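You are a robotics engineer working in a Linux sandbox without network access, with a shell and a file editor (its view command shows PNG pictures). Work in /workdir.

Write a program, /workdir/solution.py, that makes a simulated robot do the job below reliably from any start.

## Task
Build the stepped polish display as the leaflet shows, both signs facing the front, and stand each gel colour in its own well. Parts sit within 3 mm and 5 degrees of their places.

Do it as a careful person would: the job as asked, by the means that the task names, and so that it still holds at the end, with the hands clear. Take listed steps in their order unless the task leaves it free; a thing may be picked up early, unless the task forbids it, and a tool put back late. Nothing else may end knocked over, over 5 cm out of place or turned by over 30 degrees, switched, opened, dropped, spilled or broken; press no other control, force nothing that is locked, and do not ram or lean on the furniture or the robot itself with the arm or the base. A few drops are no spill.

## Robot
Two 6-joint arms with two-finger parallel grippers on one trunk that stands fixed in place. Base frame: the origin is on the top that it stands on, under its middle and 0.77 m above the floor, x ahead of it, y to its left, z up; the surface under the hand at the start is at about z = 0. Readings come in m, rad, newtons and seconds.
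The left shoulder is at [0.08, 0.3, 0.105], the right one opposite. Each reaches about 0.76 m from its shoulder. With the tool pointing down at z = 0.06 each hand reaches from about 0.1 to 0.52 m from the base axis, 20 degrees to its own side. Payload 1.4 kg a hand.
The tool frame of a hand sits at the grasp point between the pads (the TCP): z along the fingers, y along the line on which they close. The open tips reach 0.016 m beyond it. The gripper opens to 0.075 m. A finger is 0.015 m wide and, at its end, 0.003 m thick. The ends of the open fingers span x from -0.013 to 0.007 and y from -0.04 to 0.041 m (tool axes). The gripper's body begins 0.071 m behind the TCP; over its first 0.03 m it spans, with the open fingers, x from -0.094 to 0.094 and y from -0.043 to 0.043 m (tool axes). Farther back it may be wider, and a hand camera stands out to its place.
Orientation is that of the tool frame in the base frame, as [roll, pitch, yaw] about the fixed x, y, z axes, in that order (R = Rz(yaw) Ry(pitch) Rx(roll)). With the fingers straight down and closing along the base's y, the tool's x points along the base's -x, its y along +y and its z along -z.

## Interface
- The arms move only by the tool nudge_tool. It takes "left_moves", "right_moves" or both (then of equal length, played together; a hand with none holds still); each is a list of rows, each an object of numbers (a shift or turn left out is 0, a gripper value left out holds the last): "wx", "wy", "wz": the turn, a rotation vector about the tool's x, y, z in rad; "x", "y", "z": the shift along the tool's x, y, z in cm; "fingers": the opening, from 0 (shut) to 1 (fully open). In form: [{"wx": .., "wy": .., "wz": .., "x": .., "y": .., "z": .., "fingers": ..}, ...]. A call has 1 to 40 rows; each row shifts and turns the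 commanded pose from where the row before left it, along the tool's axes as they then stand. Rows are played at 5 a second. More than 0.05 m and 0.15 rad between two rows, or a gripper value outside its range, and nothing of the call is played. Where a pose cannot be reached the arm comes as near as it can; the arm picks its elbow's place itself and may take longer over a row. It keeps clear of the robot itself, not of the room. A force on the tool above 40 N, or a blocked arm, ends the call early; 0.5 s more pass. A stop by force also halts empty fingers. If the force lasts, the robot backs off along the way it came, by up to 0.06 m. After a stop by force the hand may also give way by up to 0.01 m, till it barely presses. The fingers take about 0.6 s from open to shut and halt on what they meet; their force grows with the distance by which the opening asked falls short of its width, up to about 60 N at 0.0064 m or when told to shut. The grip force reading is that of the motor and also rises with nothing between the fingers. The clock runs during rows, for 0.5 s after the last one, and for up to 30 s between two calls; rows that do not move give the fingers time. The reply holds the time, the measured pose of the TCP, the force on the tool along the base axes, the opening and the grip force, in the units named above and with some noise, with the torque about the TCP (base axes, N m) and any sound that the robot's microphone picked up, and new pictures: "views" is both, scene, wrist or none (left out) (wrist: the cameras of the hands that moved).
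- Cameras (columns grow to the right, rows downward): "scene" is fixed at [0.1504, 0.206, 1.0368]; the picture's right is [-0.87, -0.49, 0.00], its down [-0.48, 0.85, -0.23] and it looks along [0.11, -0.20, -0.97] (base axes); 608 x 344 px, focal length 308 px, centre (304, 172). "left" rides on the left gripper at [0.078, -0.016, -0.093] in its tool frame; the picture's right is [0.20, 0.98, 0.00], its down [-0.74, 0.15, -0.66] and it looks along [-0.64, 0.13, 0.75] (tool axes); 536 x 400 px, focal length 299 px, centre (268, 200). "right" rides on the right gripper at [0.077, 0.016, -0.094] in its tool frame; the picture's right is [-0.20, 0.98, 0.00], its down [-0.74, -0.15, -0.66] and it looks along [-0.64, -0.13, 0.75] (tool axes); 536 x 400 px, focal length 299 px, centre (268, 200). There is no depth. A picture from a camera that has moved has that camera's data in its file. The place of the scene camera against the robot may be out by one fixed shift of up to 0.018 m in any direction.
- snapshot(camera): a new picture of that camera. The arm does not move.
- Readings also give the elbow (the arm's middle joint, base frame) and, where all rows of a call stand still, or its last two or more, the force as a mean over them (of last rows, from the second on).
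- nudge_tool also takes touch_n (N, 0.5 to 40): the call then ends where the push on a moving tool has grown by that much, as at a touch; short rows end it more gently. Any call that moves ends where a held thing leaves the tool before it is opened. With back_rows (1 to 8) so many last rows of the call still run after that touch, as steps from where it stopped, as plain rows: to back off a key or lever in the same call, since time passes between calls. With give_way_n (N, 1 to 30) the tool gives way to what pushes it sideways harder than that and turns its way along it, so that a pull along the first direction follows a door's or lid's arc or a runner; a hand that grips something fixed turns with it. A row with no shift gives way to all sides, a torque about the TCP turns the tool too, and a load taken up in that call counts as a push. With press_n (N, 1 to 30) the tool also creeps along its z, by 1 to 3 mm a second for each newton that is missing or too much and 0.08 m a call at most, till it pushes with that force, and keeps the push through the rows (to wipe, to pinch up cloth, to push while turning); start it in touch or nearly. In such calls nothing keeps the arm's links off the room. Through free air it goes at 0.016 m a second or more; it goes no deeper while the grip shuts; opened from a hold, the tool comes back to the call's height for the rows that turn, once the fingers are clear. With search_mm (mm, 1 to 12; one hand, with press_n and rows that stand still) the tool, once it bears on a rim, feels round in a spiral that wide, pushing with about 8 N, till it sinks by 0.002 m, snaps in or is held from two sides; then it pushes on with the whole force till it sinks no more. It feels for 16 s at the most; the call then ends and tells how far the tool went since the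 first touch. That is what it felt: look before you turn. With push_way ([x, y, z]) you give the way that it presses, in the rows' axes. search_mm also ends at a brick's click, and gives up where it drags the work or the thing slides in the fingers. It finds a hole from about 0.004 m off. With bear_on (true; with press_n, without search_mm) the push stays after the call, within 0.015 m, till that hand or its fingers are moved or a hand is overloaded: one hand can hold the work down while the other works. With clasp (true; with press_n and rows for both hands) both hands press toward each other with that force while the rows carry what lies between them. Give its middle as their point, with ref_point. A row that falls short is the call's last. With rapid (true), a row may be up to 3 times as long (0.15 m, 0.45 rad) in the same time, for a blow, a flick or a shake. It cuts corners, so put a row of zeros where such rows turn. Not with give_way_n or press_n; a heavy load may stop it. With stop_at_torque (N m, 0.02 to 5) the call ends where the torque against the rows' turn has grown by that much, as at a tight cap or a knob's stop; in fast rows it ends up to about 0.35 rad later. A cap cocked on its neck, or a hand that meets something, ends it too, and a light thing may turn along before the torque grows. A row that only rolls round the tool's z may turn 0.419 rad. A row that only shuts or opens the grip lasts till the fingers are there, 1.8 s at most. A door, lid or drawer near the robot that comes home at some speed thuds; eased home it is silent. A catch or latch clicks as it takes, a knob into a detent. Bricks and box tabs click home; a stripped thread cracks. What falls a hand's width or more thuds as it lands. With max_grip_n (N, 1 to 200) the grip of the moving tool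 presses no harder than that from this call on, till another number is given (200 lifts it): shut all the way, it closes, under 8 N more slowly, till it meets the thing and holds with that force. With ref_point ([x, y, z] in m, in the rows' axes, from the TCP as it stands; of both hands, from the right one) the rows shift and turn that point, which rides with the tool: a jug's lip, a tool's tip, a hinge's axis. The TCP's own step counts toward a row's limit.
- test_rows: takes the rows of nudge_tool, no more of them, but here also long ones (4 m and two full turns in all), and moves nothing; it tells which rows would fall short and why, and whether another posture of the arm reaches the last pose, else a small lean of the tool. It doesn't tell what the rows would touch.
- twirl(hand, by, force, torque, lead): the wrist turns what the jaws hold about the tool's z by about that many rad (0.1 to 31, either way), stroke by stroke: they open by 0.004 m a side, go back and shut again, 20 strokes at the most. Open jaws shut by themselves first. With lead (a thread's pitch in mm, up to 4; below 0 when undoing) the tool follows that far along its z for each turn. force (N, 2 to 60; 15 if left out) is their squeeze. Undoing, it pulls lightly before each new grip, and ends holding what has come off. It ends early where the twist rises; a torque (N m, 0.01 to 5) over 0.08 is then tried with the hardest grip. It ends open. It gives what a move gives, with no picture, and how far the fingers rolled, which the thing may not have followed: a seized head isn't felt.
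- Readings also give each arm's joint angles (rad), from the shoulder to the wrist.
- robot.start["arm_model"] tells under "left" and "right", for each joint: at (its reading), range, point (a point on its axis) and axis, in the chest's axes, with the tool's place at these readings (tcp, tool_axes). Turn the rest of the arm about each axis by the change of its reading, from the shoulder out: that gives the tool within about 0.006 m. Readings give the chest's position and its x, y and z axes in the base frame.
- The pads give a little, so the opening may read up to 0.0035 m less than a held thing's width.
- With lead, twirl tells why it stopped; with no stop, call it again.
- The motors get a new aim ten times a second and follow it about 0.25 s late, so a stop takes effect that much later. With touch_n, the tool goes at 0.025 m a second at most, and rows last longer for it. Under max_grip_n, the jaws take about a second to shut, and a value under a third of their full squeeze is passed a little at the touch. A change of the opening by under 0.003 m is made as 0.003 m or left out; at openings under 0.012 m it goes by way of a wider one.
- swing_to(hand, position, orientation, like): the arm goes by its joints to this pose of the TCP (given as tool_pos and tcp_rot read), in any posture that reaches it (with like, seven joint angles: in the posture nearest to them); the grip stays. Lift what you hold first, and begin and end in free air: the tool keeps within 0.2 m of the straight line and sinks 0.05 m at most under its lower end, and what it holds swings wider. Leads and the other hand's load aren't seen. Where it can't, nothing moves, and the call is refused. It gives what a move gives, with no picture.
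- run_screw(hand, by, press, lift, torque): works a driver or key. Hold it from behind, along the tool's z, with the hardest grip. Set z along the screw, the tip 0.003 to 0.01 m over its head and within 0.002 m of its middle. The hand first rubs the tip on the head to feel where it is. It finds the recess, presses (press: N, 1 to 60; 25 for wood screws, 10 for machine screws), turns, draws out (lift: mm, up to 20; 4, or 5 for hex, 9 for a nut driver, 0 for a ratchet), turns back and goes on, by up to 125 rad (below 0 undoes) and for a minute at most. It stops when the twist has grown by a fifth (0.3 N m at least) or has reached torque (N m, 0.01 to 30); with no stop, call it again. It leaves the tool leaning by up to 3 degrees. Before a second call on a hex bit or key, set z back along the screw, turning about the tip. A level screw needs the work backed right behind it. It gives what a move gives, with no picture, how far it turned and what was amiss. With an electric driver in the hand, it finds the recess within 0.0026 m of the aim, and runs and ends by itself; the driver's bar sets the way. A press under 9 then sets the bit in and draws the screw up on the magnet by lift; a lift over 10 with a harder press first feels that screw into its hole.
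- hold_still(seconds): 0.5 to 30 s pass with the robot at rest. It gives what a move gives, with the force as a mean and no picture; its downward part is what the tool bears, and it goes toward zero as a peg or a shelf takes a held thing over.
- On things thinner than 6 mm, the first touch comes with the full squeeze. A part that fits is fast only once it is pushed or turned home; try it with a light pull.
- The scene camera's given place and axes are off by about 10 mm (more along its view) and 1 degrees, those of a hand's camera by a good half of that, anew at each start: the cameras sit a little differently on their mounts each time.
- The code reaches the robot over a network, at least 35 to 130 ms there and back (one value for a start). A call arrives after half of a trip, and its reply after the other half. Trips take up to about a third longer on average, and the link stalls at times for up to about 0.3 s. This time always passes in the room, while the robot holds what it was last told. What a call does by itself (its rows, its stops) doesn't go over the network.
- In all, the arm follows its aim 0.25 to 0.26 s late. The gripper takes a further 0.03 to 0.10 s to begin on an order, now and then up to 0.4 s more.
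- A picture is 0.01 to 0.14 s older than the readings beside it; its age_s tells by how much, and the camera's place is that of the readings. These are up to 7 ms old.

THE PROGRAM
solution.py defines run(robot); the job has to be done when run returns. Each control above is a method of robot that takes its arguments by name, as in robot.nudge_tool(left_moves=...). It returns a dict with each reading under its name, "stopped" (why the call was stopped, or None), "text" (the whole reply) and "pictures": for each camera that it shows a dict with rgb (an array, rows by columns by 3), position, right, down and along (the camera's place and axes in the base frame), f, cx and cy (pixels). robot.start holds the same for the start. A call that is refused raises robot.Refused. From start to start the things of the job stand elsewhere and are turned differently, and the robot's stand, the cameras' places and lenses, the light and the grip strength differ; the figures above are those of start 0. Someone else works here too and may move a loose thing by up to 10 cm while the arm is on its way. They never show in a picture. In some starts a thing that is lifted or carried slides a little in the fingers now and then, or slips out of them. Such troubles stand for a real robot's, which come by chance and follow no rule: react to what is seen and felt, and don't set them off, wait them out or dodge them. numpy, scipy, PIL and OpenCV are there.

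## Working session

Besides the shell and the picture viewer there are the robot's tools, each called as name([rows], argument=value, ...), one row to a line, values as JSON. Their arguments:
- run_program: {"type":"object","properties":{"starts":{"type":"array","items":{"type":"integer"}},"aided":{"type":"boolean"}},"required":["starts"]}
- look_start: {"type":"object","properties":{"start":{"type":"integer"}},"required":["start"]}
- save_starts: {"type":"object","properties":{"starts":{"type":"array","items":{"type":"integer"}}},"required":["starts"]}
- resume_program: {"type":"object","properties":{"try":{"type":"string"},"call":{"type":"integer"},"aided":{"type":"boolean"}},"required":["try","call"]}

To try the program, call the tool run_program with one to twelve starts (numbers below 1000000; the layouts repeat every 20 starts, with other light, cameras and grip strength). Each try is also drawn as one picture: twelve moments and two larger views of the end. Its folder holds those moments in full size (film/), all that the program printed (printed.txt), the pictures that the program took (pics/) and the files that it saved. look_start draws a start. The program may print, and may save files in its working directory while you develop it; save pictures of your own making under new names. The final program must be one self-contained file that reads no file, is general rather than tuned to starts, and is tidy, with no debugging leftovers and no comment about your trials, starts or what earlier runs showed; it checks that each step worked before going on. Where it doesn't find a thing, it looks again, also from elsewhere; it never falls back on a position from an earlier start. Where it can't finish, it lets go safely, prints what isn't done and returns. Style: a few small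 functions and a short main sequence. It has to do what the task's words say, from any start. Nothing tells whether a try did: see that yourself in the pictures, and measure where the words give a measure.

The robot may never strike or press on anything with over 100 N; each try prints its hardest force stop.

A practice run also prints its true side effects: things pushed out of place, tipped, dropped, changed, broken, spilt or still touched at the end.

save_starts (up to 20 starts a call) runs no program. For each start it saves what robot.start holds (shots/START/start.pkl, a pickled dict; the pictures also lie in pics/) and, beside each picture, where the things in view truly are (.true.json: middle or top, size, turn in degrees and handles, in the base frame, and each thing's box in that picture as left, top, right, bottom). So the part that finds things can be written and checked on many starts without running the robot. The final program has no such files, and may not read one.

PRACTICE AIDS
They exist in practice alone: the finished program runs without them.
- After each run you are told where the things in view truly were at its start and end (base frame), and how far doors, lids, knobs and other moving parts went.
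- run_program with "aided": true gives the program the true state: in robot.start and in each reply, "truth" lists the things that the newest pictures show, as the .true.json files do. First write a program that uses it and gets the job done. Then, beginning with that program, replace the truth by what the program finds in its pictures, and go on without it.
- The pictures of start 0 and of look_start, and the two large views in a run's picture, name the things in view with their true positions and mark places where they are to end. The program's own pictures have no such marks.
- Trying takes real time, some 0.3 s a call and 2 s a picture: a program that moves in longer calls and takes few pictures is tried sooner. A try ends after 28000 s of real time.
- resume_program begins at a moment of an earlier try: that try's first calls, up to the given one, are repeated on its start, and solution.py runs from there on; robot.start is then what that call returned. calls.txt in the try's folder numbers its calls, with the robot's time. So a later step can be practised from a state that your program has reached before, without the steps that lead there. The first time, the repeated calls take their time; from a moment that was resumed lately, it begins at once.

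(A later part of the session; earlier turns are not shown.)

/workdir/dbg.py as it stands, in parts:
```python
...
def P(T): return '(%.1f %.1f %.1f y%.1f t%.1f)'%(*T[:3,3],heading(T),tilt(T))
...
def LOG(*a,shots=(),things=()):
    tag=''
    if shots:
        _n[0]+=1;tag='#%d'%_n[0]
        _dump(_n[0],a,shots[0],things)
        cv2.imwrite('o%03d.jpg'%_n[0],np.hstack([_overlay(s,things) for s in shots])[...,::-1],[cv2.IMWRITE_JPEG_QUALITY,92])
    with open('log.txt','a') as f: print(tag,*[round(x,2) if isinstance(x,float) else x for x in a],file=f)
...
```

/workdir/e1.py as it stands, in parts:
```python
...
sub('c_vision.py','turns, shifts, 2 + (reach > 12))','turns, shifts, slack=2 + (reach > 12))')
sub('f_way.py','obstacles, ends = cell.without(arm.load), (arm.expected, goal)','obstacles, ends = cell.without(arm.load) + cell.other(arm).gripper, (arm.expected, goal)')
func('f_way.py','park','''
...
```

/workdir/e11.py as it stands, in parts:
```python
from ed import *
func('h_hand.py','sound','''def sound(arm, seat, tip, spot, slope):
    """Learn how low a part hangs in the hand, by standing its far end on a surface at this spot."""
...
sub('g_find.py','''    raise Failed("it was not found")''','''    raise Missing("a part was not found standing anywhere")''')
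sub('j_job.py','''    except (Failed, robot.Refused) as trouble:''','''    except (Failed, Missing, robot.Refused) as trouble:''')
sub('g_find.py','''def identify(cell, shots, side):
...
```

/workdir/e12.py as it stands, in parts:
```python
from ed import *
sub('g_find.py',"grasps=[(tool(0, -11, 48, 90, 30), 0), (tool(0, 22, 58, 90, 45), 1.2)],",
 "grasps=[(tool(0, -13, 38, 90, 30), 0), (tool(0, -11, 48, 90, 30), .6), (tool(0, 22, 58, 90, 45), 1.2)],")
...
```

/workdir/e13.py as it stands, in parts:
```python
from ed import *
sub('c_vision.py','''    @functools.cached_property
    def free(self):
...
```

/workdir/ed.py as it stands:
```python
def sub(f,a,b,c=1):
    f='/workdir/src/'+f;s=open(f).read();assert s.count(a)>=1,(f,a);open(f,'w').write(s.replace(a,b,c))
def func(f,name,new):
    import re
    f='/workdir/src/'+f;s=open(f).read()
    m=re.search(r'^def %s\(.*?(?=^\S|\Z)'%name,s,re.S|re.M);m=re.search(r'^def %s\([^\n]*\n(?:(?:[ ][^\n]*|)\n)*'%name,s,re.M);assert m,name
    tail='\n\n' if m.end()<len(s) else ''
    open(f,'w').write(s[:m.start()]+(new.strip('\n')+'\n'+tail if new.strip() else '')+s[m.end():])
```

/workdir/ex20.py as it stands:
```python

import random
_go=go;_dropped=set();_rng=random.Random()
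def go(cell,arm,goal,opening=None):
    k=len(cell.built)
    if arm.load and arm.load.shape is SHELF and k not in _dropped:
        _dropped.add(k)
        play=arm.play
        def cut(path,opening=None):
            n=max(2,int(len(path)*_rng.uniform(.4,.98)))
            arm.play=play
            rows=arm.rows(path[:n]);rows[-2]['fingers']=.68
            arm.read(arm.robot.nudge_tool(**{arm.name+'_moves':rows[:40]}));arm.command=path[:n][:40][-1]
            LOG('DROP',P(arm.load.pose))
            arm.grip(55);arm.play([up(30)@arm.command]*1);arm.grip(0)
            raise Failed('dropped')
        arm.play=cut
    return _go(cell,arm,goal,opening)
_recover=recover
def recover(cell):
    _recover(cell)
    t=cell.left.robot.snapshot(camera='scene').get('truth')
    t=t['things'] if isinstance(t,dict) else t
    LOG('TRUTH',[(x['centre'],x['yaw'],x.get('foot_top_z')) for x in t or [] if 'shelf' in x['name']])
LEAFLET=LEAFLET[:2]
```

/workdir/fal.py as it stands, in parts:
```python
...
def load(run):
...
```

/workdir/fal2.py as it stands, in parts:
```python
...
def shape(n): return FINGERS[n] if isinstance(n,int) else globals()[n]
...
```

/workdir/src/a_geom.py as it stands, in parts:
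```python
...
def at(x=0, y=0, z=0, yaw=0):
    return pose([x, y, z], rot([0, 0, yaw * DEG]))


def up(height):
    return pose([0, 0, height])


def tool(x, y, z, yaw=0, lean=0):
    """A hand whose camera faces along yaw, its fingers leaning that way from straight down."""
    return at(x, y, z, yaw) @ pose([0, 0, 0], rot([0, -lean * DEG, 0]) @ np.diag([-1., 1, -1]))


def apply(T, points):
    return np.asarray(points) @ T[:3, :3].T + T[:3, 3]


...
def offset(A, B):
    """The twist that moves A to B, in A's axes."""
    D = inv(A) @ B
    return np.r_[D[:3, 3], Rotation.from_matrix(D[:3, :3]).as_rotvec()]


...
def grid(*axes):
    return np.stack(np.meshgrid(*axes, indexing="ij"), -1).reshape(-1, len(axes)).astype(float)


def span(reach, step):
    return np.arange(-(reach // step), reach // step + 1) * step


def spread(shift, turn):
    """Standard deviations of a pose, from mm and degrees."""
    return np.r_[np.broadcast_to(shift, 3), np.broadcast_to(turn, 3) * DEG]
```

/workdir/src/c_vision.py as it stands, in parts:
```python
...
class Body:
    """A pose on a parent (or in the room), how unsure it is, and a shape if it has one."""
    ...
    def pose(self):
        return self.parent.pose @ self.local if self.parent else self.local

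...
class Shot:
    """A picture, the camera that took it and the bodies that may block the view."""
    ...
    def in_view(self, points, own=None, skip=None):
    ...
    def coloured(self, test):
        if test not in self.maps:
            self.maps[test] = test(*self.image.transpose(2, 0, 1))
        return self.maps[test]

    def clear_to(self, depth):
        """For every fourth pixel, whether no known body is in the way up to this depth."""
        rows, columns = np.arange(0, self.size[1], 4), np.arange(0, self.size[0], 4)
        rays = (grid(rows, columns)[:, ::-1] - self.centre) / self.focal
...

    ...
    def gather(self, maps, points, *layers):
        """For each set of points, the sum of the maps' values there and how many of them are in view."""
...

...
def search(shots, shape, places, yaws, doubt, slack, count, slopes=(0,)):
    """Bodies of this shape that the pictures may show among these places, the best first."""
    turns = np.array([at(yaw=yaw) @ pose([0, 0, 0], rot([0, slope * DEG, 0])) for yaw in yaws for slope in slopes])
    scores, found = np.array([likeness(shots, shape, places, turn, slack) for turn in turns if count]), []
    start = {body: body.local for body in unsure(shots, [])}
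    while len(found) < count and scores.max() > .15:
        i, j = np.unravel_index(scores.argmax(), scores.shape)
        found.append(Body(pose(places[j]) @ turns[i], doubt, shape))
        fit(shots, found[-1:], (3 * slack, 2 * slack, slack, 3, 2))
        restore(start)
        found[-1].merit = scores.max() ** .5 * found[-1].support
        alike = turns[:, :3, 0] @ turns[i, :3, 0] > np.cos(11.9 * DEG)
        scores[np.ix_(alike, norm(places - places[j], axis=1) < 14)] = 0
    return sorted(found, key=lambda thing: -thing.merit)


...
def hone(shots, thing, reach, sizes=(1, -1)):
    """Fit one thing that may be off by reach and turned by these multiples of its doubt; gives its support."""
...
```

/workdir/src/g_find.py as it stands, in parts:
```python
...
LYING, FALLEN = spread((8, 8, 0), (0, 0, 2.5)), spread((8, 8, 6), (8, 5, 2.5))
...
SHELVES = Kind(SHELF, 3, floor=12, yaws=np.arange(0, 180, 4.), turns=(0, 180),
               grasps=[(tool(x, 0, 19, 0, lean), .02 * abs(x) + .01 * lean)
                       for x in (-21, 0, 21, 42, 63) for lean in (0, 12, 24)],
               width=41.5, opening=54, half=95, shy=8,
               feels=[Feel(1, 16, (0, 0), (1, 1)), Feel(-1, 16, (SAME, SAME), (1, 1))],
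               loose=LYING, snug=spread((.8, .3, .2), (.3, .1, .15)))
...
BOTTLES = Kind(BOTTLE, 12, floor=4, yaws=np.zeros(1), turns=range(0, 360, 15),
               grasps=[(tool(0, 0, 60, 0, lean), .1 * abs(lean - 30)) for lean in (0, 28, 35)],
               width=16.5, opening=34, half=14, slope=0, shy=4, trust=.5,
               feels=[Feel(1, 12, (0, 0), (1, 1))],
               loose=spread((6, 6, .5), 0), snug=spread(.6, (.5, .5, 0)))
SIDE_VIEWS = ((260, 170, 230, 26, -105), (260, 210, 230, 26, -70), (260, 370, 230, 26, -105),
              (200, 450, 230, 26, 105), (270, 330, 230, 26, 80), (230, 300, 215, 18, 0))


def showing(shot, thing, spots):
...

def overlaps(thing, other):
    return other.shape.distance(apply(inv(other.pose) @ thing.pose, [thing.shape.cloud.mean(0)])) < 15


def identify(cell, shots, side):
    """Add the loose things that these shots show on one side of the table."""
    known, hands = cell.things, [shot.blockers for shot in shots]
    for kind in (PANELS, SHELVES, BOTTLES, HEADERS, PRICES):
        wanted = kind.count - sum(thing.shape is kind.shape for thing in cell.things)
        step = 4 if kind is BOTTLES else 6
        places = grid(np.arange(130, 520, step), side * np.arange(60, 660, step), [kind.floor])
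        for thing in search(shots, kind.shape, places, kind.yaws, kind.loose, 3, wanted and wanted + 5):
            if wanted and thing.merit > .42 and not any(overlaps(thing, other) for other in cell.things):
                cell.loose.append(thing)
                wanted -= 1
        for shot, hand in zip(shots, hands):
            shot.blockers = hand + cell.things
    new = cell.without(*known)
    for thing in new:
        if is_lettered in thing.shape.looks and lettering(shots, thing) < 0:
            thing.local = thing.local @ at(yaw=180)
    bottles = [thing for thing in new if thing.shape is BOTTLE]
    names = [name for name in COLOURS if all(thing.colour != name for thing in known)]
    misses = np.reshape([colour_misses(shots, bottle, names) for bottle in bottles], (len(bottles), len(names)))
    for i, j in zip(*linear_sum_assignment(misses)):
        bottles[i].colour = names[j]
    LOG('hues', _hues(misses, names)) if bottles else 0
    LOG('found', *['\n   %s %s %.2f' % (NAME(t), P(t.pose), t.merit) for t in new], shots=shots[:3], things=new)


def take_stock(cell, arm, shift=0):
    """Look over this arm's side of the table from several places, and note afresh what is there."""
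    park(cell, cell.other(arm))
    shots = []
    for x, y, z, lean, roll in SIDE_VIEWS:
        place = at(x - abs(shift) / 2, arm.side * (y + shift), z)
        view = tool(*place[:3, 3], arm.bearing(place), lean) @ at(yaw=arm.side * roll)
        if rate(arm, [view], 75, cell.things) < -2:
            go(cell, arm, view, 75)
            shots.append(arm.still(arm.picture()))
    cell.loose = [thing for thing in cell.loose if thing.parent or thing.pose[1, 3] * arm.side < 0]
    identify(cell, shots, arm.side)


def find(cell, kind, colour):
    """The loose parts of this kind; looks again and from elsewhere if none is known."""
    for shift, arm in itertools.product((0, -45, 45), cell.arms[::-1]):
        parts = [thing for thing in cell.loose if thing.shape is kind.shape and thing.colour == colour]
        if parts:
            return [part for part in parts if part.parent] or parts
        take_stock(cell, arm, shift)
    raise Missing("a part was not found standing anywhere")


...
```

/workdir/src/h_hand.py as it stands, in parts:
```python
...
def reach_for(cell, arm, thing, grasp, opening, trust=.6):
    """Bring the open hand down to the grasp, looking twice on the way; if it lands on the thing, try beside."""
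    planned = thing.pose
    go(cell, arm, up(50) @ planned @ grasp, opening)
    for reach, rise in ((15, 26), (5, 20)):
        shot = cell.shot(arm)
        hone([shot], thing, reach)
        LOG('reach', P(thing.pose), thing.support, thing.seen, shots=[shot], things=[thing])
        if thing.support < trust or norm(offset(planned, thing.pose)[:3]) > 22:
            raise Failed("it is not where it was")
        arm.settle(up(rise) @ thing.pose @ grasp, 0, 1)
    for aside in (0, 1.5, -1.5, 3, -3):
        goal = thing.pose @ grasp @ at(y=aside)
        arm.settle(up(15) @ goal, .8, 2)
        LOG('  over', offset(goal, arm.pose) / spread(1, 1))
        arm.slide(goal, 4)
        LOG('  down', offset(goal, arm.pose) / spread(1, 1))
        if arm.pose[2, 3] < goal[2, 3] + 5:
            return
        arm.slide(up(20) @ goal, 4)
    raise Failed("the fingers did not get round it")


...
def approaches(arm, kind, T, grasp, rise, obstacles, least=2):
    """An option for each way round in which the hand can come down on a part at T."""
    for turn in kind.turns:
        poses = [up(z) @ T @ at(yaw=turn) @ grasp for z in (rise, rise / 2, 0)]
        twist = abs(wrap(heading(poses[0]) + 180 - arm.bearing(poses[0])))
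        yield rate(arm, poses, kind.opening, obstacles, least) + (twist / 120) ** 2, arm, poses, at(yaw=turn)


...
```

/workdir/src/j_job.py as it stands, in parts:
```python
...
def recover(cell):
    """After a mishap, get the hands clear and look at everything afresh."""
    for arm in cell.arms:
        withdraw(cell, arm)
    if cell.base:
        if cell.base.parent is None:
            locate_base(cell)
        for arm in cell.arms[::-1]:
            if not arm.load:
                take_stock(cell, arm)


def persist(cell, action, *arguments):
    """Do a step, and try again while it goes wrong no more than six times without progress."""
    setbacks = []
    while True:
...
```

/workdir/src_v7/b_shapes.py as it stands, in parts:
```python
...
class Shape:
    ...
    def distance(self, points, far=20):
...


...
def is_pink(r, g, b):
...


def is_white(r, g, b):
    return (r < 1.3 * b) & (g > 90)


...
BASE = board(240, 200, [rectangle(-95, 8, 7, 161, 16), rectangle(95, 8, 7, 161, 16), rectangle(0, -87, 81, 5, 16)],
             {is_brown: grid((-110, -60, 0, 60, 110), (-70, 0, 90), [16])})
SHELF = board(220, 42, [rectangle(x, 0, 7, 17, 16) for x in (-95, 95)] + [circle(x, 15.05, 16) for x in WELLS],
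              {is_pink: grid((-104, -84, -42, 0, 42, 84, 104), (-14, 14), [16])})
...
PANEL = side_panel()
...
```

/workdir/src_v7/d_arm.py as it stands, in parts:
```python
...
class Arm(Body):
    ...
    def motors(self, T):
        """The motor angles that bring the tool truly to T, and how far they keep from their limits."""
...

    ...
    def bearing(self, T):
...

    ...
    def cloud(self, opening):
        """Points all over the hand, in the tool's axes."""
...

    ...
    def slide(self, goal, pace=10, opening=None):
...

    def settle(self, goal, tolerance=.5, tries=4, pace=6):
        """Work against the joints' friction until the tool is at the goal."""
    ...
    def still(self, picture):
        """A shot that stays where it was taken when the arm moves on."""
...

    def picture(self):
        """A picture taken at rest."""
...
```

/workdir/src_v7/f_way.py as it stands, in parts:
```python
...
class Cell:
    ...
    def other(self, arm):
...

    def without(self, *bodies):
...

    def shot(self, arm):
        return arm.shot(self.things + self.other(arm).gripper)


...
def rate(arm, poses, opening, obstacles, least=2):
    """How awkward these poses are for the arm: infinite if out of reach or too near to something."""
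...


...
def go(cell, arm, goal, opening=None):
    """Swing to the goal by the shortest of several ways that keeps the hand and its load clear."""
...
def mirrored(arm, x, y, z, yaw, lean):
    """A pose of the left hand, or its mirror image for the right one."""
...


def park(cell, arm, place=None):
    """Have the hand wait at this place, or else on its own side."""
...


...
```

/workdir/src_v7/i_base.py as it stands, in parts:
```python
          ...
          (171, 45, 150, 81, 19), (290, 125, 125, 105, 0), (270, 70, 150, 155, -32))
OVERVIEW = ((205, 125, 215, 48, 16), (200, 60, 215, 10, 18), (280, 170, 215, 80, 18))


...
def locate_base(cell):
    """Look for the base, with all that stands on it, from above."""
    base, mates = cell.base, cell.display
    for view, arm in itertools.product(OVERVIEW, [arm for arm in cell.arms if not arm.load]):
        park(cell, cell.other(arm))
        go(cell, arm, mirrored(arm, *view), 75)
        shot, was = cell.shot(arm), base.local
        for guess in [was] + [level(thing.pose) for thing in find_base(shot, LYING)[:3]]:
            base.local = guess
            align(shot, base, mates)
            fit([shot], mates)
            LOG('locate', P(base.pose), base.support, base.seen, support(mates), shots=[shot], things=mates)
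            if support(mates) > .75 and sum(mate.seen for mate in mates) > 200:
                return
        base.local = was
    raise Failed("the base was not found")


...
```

View /workdir/v/m.png

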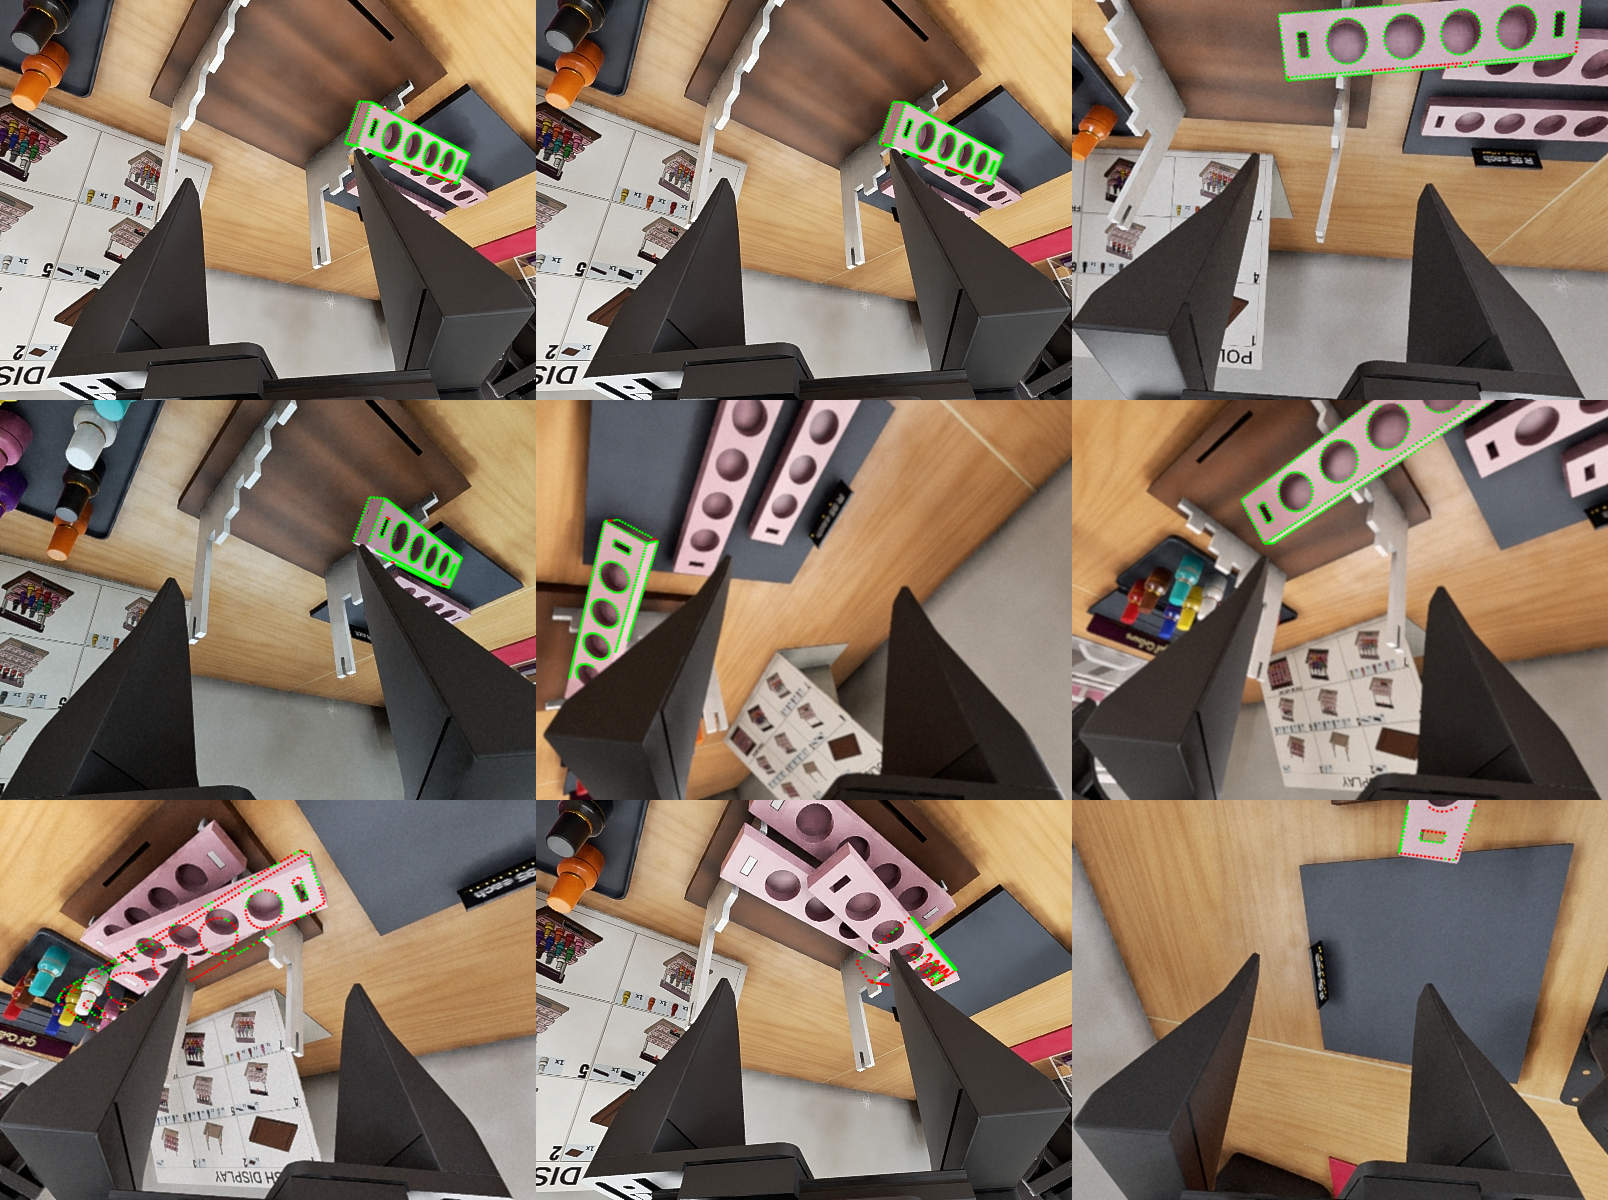

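```bash
cd /workdir && cat > e14.py <<'E'
from ed import *
sub('b_shapes.py','''def is_white(r, g, b):''','''def is_rosy(r, g, b):
    return is_pink(r, g, b) & (r * b > 1.09 * g * g)


def is_white(r, g, b):''')
func('g_find.py','overlaps','''def overlaps(cell, thing, gap):
    """Whether the middle of this thing is within the gap of a known one."""
    middle = apply(thing.pose, [thing.shape.cloud.mean(0)])
    return any(other.shape.distance(apply(inv(other.pose), middle)) < gap for other in cell.things)
''')
sub('g_find.py','''        wanted = kind.count - sum(thing.shape is kind.shape for thing in cell.things)
        step = 4 if kind is BOTTLES else 6
''','''        wanted, step = cell.lacks(kind), 4 if kind is BOTTLES else 6
''')
sub('g_find.py','not any(overlaps(thing, other) for other in cell.things)','not overlaps(cell, thing, 15)')
sub('f_way.py','''    def shot(self, arm):''','''    def lacks(self, kind):
        return kind.count - sum(thing.shape is kind.shape for thing in self.things)

    def shot(self, arm):''')
func('g_find.py','take_stock','''def side_views(arm, shift=0):
    for x, y, z, lean, roll in SIDE_VIEWS:
        place = at(x - abs(shift) / 2, arm.side * (y + shift), z)
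        yield tool(*place[:3, 3], arm.bearing(place), lean) @ at(yaw=arm.side * roll)


def look_round(cell, arm, views):
    """Shots from those of these poses that the arm can safely take up."""
    park(cell, cell.other(arm))
    for view in views:
        if rate(arm, [view], 75, cell.things) < -2:
            go(cell, arm, view, 75)
            yield arm.still(arm.picture())


def take_stock(cell, arm, shift=0):
    """Look over this arm's side of the table from several places, and note afresh what is there."""
    shots = list(look_round(cell, arm, side_views(arm, shift)))
    cell.loose = [thing for thing in cell.loose if thing.parent or thing.pose[1, 3] * arm.side < 0]
    identify(cell, shots, arm.side)


def find_fallen(cell):
    """Look everywhere for a shelf that may lie aslant: first away from the known things, then on them too."""
    shots = [shot for arm in cell.arms if not arm.load for shot in
             look_round(cell, arm, [mirrored(arm, *view) for view in MIDDLE_VIEWS] + list(side_views(arm))[2:])]
    places = grid(np.arange(50, 400, 9), span(480, 9), np.arange(0, 110, 12))
    for shot in shots:
        shot.blockers += cell.without(cell.base)
    for depth in (900, 170):
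        for shot in shots:
            shot.free = shot.clear_to(depth)
        hits, shown = np.sum([shot.gather(shot.coloured(is_rosy), places[:, None] + [0, 0, 16]) for shot in shots], 0)
        for shelf in search(shots, SHELF, places[hits > .6 * shown], np.arange(0, 180, 6), FALLEN, 5, 8, span(27, 9)):
            if cell.lacks(SHELVES) and shelf.merit > .3 and not overlaps(cell, shelf, 4):
                if hone(shots, shelf, 12, (1, -1, 2.5, -2.5)) > .75 and not overlaps(cell, shelf, 4):
                    cell.loose.append(shelf)
                LOG('fallen', depth, len(shots), P(shelf.pose), shelf.merit, shelf.support, shelf.seen, shots=shots[:3], things=[shelf])
        if not cell.lacks(SHELVES):
            return
''')
sub('g_find.py','''              (200, 450, 230, 26, 105), (270, 330, 230, 26, 80), (230, 300, 215, 18, 0))
''','''              (200, 450, 230, 26, 105), (270, 330, 230, 26, 80), (230, 300, 215, 18, 0))
MIDDLE_VIEWS = ((280, 170, 215, 80, 18), (205, 125, 215, 48, 16), (230, 100, 215, 125, 0), (240, 230, 215, 115, 5))
''')
sub('g_find.py','''[part for part in parts if part.parent] or parts''','''[part for part in parts if part.doubt is not kind.loose] or parts''')
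sub('g_find.py','''"""The loose parts of this kind; looks again and from elsewhere if none is known."""''','''"""The loose parts of this kind, or those that lie astray; looks again and from elsewhere if none is known."""''')
sub('c_vision.py','while len(found) < count and scores.max() > .15:','while len(found) < count and scores.max(initial=0) > .15:')
sub('j_job.py','''                take_stock(cell, arm)

''','''                take_stock(cell, arm)
        cell.loose = [thing for thing in cell.loose if thing.shape is not SHELF or thing.parent or thing.support > .8]
        if cell.lacks(SHELVES):
            find_fallen(cell)

''')
sub('i_base.py','''        park(cell, cell.other(arm))
        go(cell, arm, mirrored(arm, *view), 75)
        shot, was''','''        park(cell, cell.other(arm))
        go(cell, arm, mirrored(arm, *view), 75)
        shot, was''')
sub('h_hand.py','go(cell, arm, up(50) @ planned @ grasp, opening)','go(cell, arm, planned @ up(50) @ grasp, opening)')
sub('h_hand.py','arm.settle(up(rise) @ thing.pose @ grasp, 0, 1)','arm.settle(thing.pose @ up(rise) @ grasp, 0, 1)')
sub('h_hand.py','''        goal = thing.pose @ grasp @ at(y=aside)
        arm.settle(up(15) @ goal, .8, 2)
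        LOG('  over', offset(goal, arm.pose) / spread(1, 1))
        arm.slide(goal, 4)
        LOG('  down', offset(goal, arm.pose) / spread(1, 1))
        if arm.pose[2, 3] < goal[2, 3] + 5:
            return
        arm.slide(up(20) @ goal, 4)
''','''        goal, over, clear = (thing.pose @ up(rise) @ grasp @ at(y=aside) for rise in (0, 15, 20))
        arm.settle(over, .8, 2)
        LOG('  over', offset(goal, arm.pose) / spread(1, 1))
        arm.slide(goal, 4)
        LOG('  down', offset(goal, arm.pose) / spread(1, 1))
        if (inv(thing.pose) @ arm.pose)[2, 3] < grasp[2, 3] + 5:
            return
        arm.slide(clear, 4)
''')
sub('h_hand.py','poses = [up(z) @ T @ at(yaw=turn) @ grasp for z in (rise, rise / 2, 0)]','poses = [T @ at(z=z, yaw=turn) @ grasp for z in (rise, rise / 2, 0)]')
E
python3 e14.py && cat > w6.py <<'E'
from fal import *
for s in range(6):
    cell,g=load(f'047_start{s}')
    cell.base=Body(at(255,0,0,-90),shape=BASE);cell.built={n:Body(at(x,8,6),shape=PANEL,parent=cell.base) for n,x in zip('ab',(-95,95))}
    for a in cell.arms: print(s,a.name,[(round(a.motors(mirrored(a,*v))[1],2),round(rate(a,[mirrored(a,*v)],75,cell.things),1)) for v in OVERVIEW+MIDDLE_VIEWS[2:]])
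E
OMP_NUM_THREADS=1 python3 w6.py
```

```text
0 left [(np.float64(0.11), np.float64(-2.5)), (np.float64(0.05), np.float64(-2.2)), (np.float64(0.04), np.float64(-2.2)), (np.float64(-0.15), inf), (np.float64(-0.17), inf)]
0 right [(np.float64(0.08), np.float64(-2.4)), (np.float64(0.01), inf), (np.float64(0.01), inf), (np.float64(-0.19), inf), (np.float64(-0.2), inf)]
1 left [(np.float64(0.06), np.float64(-2.3)), (np.float64(0.02), inf), (np.float64(-0.02), inf), (np.float64(-0.19), inf), (np.float64(-0.22), inf)]
1 right [(np.float64(0.01), inf), (np.float64(-0.04), inf), (np.float64(-0.08), inf), (np.float64(-0.25), inf), (np.float64(-0.27), inf)]
2 left [(np.float64(0.12), np.float64(-2.6)), (np.float64(0.06), np.float64(-2.3)), (np.float64(0.05), np.float64(-2.3)), (np.float64(-0.13), inf), (np.float64(-0.17), inf)]
2 right [(np.float64(0.07), np.float64(-2.3)), (np.float64(0.02), inf), (np.float64(-0.0), inf), (np.float64(-0.18), inf), (np.float64(-0.21), inf)]
3 left [(np.float64(0.1), np.float64(-2.5)), (np.float64(0.04), np.float64(-2.2)), (np.float64(0.04), inf), (np.float64(-0.15), inf), (np.float64(-0.18), inf)]
3 right [(np.float64(0.12), np.float64(-2.6)), (np.float64(0.06), np.float64(-2.3)), (np.float64(0.05), np.float64(-2.3)), (np.float64(-0.13), inf), (np.float64(-0.17), inf)]
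4 left [(np.float64(0.12), np.float64(-2.6)), (np.float64(0.07), np.float64(-2.3)), (np.float64(0.06), np.float64(-2.3)), (np.float64(-0.12), inf), (np.float64(-0.16), inf)]
4 right [(np.float64(0.04), inf), (np.float64(-0.02), inf), (np.float64(-0.04), inf), (np.float64(-0.23), inf), (np.float64(-0.24), inf)]
5 left [(np.float64(0.06), np.float64(-2.3)), (np.float64(0.01), inf), (np.float64(-0.02), inf), (np.float64(-0.2), inf), (np.float64(-0.22), inf)]
5 right [(np.float64(0.1), np.float64(-2.5)), (np.float64(0.05), np.float64(-2.3)), (np.float64(0.03), inf), (np.float64(-0.14), inf), (np.float64(-0.18), inf)]
```

```bash
cd /workdir && cat > w7.py <<'E'
from fal import *
cell,g=load('047_start1');pic=g[0]
cell.base=Body(at(255,0,0,-90),shape=BASE);cell.built={n:Body(at(x,8,6),shape=PANEL,parent=cell.base) for n,x in zip('ab',(-95,95))}
T=[at(x,y,0,90) for x in (90,125) for y in (-60,20,110,170)]+[at(x,y,z,90) for x,z in ((205,42),(250,67),(295,92)) for y in (0,80)]+[at(x,170,30,90) for x in (200,260,320)]
pts=[apply(t,grid(span(100,20),(-15,15),[16])) for t in T]
rows=[]
for x,y,z,lean,roll in itertools.product((150,190,230,280),(60,130,200,280),(215,),(20,26,32),(0,25,50,75,100,115)):
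    cov=[];ok=True
    for a in cell.arms:
        p=at(x,a.side*y,z);v=tool(*p[:3,3],a.bearing(p),lean)@at(yaw=a.side*roll)
        if a.motors(v)[1]<.07: ok=False;break
        a.local=v;s=Shot(pic,a.camera,a.gripper[:3]+list(cell.built.values()))
        cov.append([s.in_view(q).mean() for q in pts])
    if ok: rows.append(((x,y,z,lean,roll),np.array(cov)))
print(len(rows));have=np.zeros(len(T))
for k in range(5):
    b=max(rows,key=lambda r:np.log(.2+have+(r[1]**2).sum(0)).sum());have+=(b[1]**2).sum(0);rows=[r for r in rows if norm(np.subtract(r[0],b[0]))>55];print(b[0],have)
E
OMP_NUM_THREADS=1 python3 w7.py
```

```text
209
(190, 200, 215, 32, 115) [1.6  1.91 1.34 0.95 1.67 2.   1.27 0.95 1.19 1.35 2.   2.   2.   1.83 1.13 1.32 0.5 ]
(190, 130, 215, 26, 100) [3.34 3.33 3.09 2.02 3.58 3.82 3.1  1.88 3.19 3.09 4.   3.53 3.34 3.03 2.36 2.26 0.96]
(150, 200, 215, 32, 25) [4.75 5.07 4.26 3.04 5.11 5.65 4.35 2.93 4.69 4.3  6.   5.53 5.34 5.03 2.63 3.11 1.72]
(150, 130, 215, 26, 50) [6.26 6.81 5.55 4.11 6.64 7.48 5.6  3.99 6.69 5.7  8.   6.68 7.34 6.18 3.67 4.12 2.01]
(230, 60, 215, 20, 115) [ 7.79  8.08  6.63  4.62  8.38  8.97  6.72  4.75  8.69  7.7  10.    8.43  8.68  7.39  5.01  5.04  2.48]
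```

```bash
cd /workdir && cat > e15.py <<'E'
from ed import *
sub('g_find.py','MIDDLE_VIEWS = ((280, 170, 215, 80, 18), (205, 125, 215, 48, 16), (230, 100, 215, 125, 0), (240, 230, 215, 115, 5))',
 'MIDDLE_VIEWS = ((195, 125, 215, 20, 0), (190, 130, 215, 26, 100), (190, 200, 215, 32, 115), (150, 200, 215, 32, 25))')
func('g_find.py','side_views','')
func('g_find.py','look_round','''def viewpoints(cell, arm, views, shift=0):
    """Bring the hand in turn to those of these views (x, y, z, lean, roll) that it can safely take up."""
    for x, y, z, lean, roll in views:
        place = at(x - abs(shift) / 2, arm.side * (y + shift), z)
        view = tool(*place[:3, 3], arm.bearing(place), lean) @ at(yaw=arm.side * roll)
        if not arm.load and rate(arm, [view], 75, cell.things) < -2:
            park(cell, cell.other(arm))
            go(cell, arm, view, 75)
            yield view
''')
sub('g_find.py','shots = list(look_round(cell, arm, side_views(arm, shift)))','shots = [arm.still(arm.picture()) for _ in viewpoints(cell, arm, SIDE_VIEWS, shift)]')
sub('g_find.py','''    shots = [shot for arm in cell.arms if not arm.load for shot in
             look_round(cell, arm, [mirrored(arm, *view) for view in MIDDLE_VIEWS] + list(side_views(arm))[2:])]
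''','''    shots = [arm.still(arm.picture()) for arm in cell.arms for _ in viewpoints(cell, arm, MIDDLE_VIEWS + SIDE_VIEWS[2:])]
''')
sub('i_base.py','''OVERVIEW = ((205, 125, 215, 48, 16), (200, 60, 215, 10, 18), (280, 170, 215, 80, 18))
''','')
sub('i_base.py','''    for view, arm in itertools.product(OVERVIEW, [arm for arm in cell.arms if not arm.load]):
        park(cell, cell.other(arm))
        go(cell, arm, mirrored(arm, *view), 75)
        shot, was = cell.shot(arm), base.local
''','''    for shot in (cell.shot(arm) for arm in cell.arms for _ in viewpoints(cell, arm, MIDDLE_VIEWS)):
        was = base.local
''')
E
python3 e15.py && sed -i 's/_rng.uniform(.4,.98)/_rng.uniform(.45,1.05)/; s/arm.play(\[up(30)@arm.command\]\*1);/arm.play([up(18)@arm.command]);/' ex20.py && sed -i 's/n=max(2,int(len(path)\*_rng.uniform(.45,1.05)))/n=min(len(path),max(2,int(len(path)*_rng.uniform(.45,1.05))))/' ex20.py && ./build.sh ex20.py
```

```text
(no output)
```

run_program(starts=[6,7,8,9], aided=true)

```text
start 6: the program ran to its end; ended at 1529 s after 1000 calls; force stops 0; side effects: none; picture: runs/048_start6/film.png
truly, at the start (base frame, m): display base middle [0.219, 0.047, 0.008], turned -70.0 degrees; header sign middle [0.268, -0.481, 0.029], turned -166.0 degrees; price sign middle [0.381, 0.356, 0.022], turned -86.0 degrees; bottle shelf middle [0.176, 0.345, 0.02], turned -85.0 degrees; bottle shelf middle [0.249, 0.347, 0.02], turned -87.0 degrees; bottle shelf middle [0.322, 0.349, 0.02], turned -86.0 degrees; side panel middle [0.264, -0.43, 0.087], turned -76.0 degrees; side panel middle [0.252, -0.382, 0.087], turned -76.0 degrees; pink gel polish middle [0.304, -0.214, 0.04], turned -90.0 degrees; red gel polish middle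 [0.188, -0.272, 0.04], turned -90.0 degrees; orange gel polish middle [0.362, -0.156, 0.04], turned -90.0 degrees; yellow gel polish middle [0.246, -0.214, 0.04], turned -90.0 degrees; green gel polish middle [0.354, -0.27, 0.04], turned -86.0 degrees; teal gel polish middle [0.188, -0.156, 0.04], turned -90.0 degrees; blue gel polish middle [0.246, -0.272, 0.04], turned -90.0 degrees; purple gel polish middle [0.347, -0.207, 0.04], turned 171.0 degrees
truly, at the end (base frame, m): display base middle [0.256, 0.034, 0.008], turned -90.0 degrees; header sign middle [0.268, -0.481, 0.029], turned -166.0 degrees; price sign middle [0.381, 0.356, 0.022], turned -86.0 degrees; bottle shelf middle [0.182, 0.075, 0.024], turned 126.0 degrees; bottle shelf middle [0.258, 0.341, 0.02], turned -88.0 degrees; bottle shelf middle [0.322, 0.349, 0.02], turned -86.0 degrees; side panel middle [0.262, -0.058, 0.089], turned -90.0 degrees; side panel middle [0.264, 0.128, 0.089], turned -91.0 degrees; pink gel polish middle [0.304, -0.214, 0.04], turned -90.0 degrees; red gel polish middle [0.188, -0.272, 0.04], turned -90.0 degrees; orange gel polish middle [0.362, -0.156, 0.04], turned -90.0 degrees; yellow gel polish middle [0.246, -0.214, 0.04], turned -90.0 degrees; green gel polish middle [0.354, -0.27, 0.04], turned -86.0 degrees; teal gel polish middle [0.188, -0.156, 0.04], turned -90.0 degrees; blue gel polish middle [0.246, -0.272, 0.04], turned -90.0 degrees; purple gel polish middle [0.347, -0.207, 0.04], turned 171.0 degrees
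Stopped, because it did not go in. Not done: front shelf, middle shelf, back shelf

start 7: the program ran to its end; ended at 1582 s after 988 calls; force stops 0; side effects: none; picture: runs/048_start7/film.png
truly, at the start (base frame, m): display base middle [0.31, -0.004, 0.008], turned 94.0 degrees; header sign middle [0.274, -0.51, 0.029], turned 180.0 degrees; price sign middle [0.381, 0.291, 0.022], turned -88.0 degrees; bottle shelf middle [0.176, 0.285, 0.02], turned -87.0 degrees; bottle shelf middle [0.249, 0.286, 0.02], turned -89.0 degrees; bottle shelf middle [0.322, 0.286, 0.02], turned -87.0 degrees; side panel middle [0.282, -0.46, 0.087], turned -90.0 degrees; side panel middle [0.282, -0.41, 0.087], turned -90.0 degrees; pink gel polish middle [0.308, -0.26, 0.04], turned -89.0 degrees; red gel polish middle [0.193, -0.32, 0.04], turned -89.0 degrees; orange gel polish middle [0.365, -0.201, 0.04], turned -89.0 degrees; yellow gel polish middle [0.25, -0.261, 0.04], turned -89.0 degrees; green gel polish middle [0.367, -0.317, 0.04], turned -89.0 degrees; teal gel polish middle [0.191, -0.204, 0.04], turned -89.0 degrees; blue gel polish middle [0.251, -0.319, 0.04], turned -89.0 degrees; purple gel polish middle [0.366, -0.259, 0.04], turned -89.0 degrees
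truly, at the end (base frame, m): display base middle [0.252, -0.004, 0.008], turned -90.0 degrees; header sign middle [0.274, -0.509, 0.029], turned 180.0 degrees; price sign middle [0.381, 0.291, 0.022], turned -88.0 degrees; bottle shelf middle [0.176, 0.026, 0.024], turned -66.0 degrees; bottle shelf middle [0.249, 0.286, 0.02], turned -89.0 degrees; bottle shelf middle [0.322, 0.286, 0.02], turned -87.0 degrees; side panel middle [0.261, -0.099, 0.089], turned -90.0 degrees; side panel middle [0.26, 0.091, 0.089], turned -90.0 degrees; pink gel polish middle [0.308, -0.26, 0.04], turned -89.0 degrees; red gel polish middle [0.193, -0.32, 0.04], turned -89.0 degrees; orange gel polish middle [0.365, -0.201, 0.04], turned -89.0 degrees; yellow gel polish middle [0.25, -0.261, 0.04], turned -89.0 degrees; green gel polish middle [0.367, -0.317, 0.04], turned -89.0 degrees; teal gel polish middle [0.191, -0.204, 0.04], turned -89.0 degrees; blue gel polish middle [0.251, -0.319, 0.04], turned -89.0 degrees; purple gel polish middle [0.366, -0.259, 0.04], turned -89.0 degrees
Stopped, because no grasp fits. Not done: front shelf, middle shelf, back shelf

start 8: the program ran to its end; ended at 1128 s after 729 calls; force stops 0; side effects: none; picture: runs/048_start8/film.png
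truly, at the start (base frame, m): display base middle [0.3, 0.067, 0.008], turned -1.0 degrees; header sign middle [0.347, -0.464, 0.029], turned -178.0 degrees; price sign middle [0.434, 0.339, 0.022], turned -94.0 degrees; bottle shelf middle [0.23, 0.357, 0.02], turned -93.0 degrees; bottle shelf middle [0.302, 0.349, 0.02], turned -95.0 degrees; bottle shelf middle [0.375, 0.341, 0.02], turned -94.0 degrees; side panel middle [0.353, -0.414, 0.087], turned -88.0 degrees; side panel middle [0.351, -0.374, 0.086], turned -88.0 degrees; pink gel polish middle [0.365, -0.211, 0.04], turned -90.0 degrees; red gel polish middle [0.249, -0.269, 0.04], turned -90.0 degrees; orange gel polish middle [0.422, -0.153, 0.04], turned -90.0 degrees; yellow gel polish middle [0.307, -0.224, 0.04], turned 107.0 degrees; green gel polish middle [0.423, -0.269, 0.04], turned -90.0 degrees; teal gel polish middle [0.248, -0.153, 0.04], turned -90.0 degrees; blue gel polish middle [0.307, -0.269, 0.04], turned -90.0 degrees; purple gel polish middle [0.422, -0.211, 0.04], turned -90.0 degrees
truly, at the end (base frame, m): 
Stopped, because a part was not found standing anywhere. Not done: back shelf

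start 9: the program ran to its end; ended at 1769 s after 1006 calls; force stops 0; side effects: none; picture: runs/048_start9/film.png
truly, at the start (base frame, m): display base middle [0.333, 0.062, 0.008], turned 5.0 degrees; header sign middle [0.281, -0.471, 0.029], turned -170.0 degrees; price sign middle [0.439, 0.325, 0.022], turned -94.0 degrees; bottle shelf middle [0.235, 0.342, 0.02], turned -93.0 degrees; bottle shelf middle [0.317, 0.309, 0.02], turned 89.0 degrees; bottle shelf middle [0.38, 0.326, 0.02], turned -93.0 degrees; side panel middle [0.281, -0.42, 0.087], turned -80.0 degrees; side panel middle [0.273, -0.371, 0.087], turned -80.0 degrees; pink gel polish middle [0.354, -0.214, 0.04], turned -90.0 degrees; red gel polish middle [0.238, -0.272, 0.04], turned -90.0 degrees; orange gel polish middle [0.412, -0.156, 0.04], turned -90.0 degrees; yellow gel polish middle [0.296, -0.214, 0.04], turned -90.0 degrees; green gel polish middle [0.412, -0.272, 0.04], turned -90.0 degrees; teal gel polish middle [0.225, -0.153, 0.04], turned -152.0 degrees; blue gel polish middle [0.296, -0.272, 0.04], turned -90.0 degrees; purple gel polish middle [0.428, -0.224, 0.04], turned 80.0 degrees
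truly, at the end (base frame, m): display base middle [0.254, 0.031, 0.008], turned -90.0 degrees; header sign middle [0.281, -0.471, 0.029], turned -170.0 degrees; price sign middle [0.439, 0.325, 0.022], turned -94.0 degrees; bottle shelf middle [0.117, 0.151, 0.008], turned 82.0 degrees; bottle shelf middle [0.206, 0.03, 0.034], turned -90.0 degrees; bottle shelf middle [0.284, 0.186, 0.008], turned 174.0 degrees; side panel middle [0.262, -0.065, 0.089], turned -90.0 degrees; side panel middle [0.262, 0.126, 0.089], turned -90.0 degrees; pink gel polish middle [0.354, -0.214, 0.04], turned -90.0 degrees; red gel polish middle [0.238, -0.272, 0.04], turned -90.0 degrees; orange gel polish middle [0.412, -0.156, 0.04], turned -90.0 degrees; yellow gel polish middle [0.296, -0.214, 0.04], turned -90.0 degrees; green gel polish middle [0.412, -0.272, 0.04], turned -90.0 degrees; teal gel polish middle [0.225, -0.153, 0.04], turned -152.0 degrees; blue gel polish middle [0.296, -0.272, 0.04], turned -90.0 degrees; purple gel polish middle [0.428, -0.224, 0.04], turned 80.0 degrees
Stopped, because no grasp fits. Not done: middle shelf, back shelf
```

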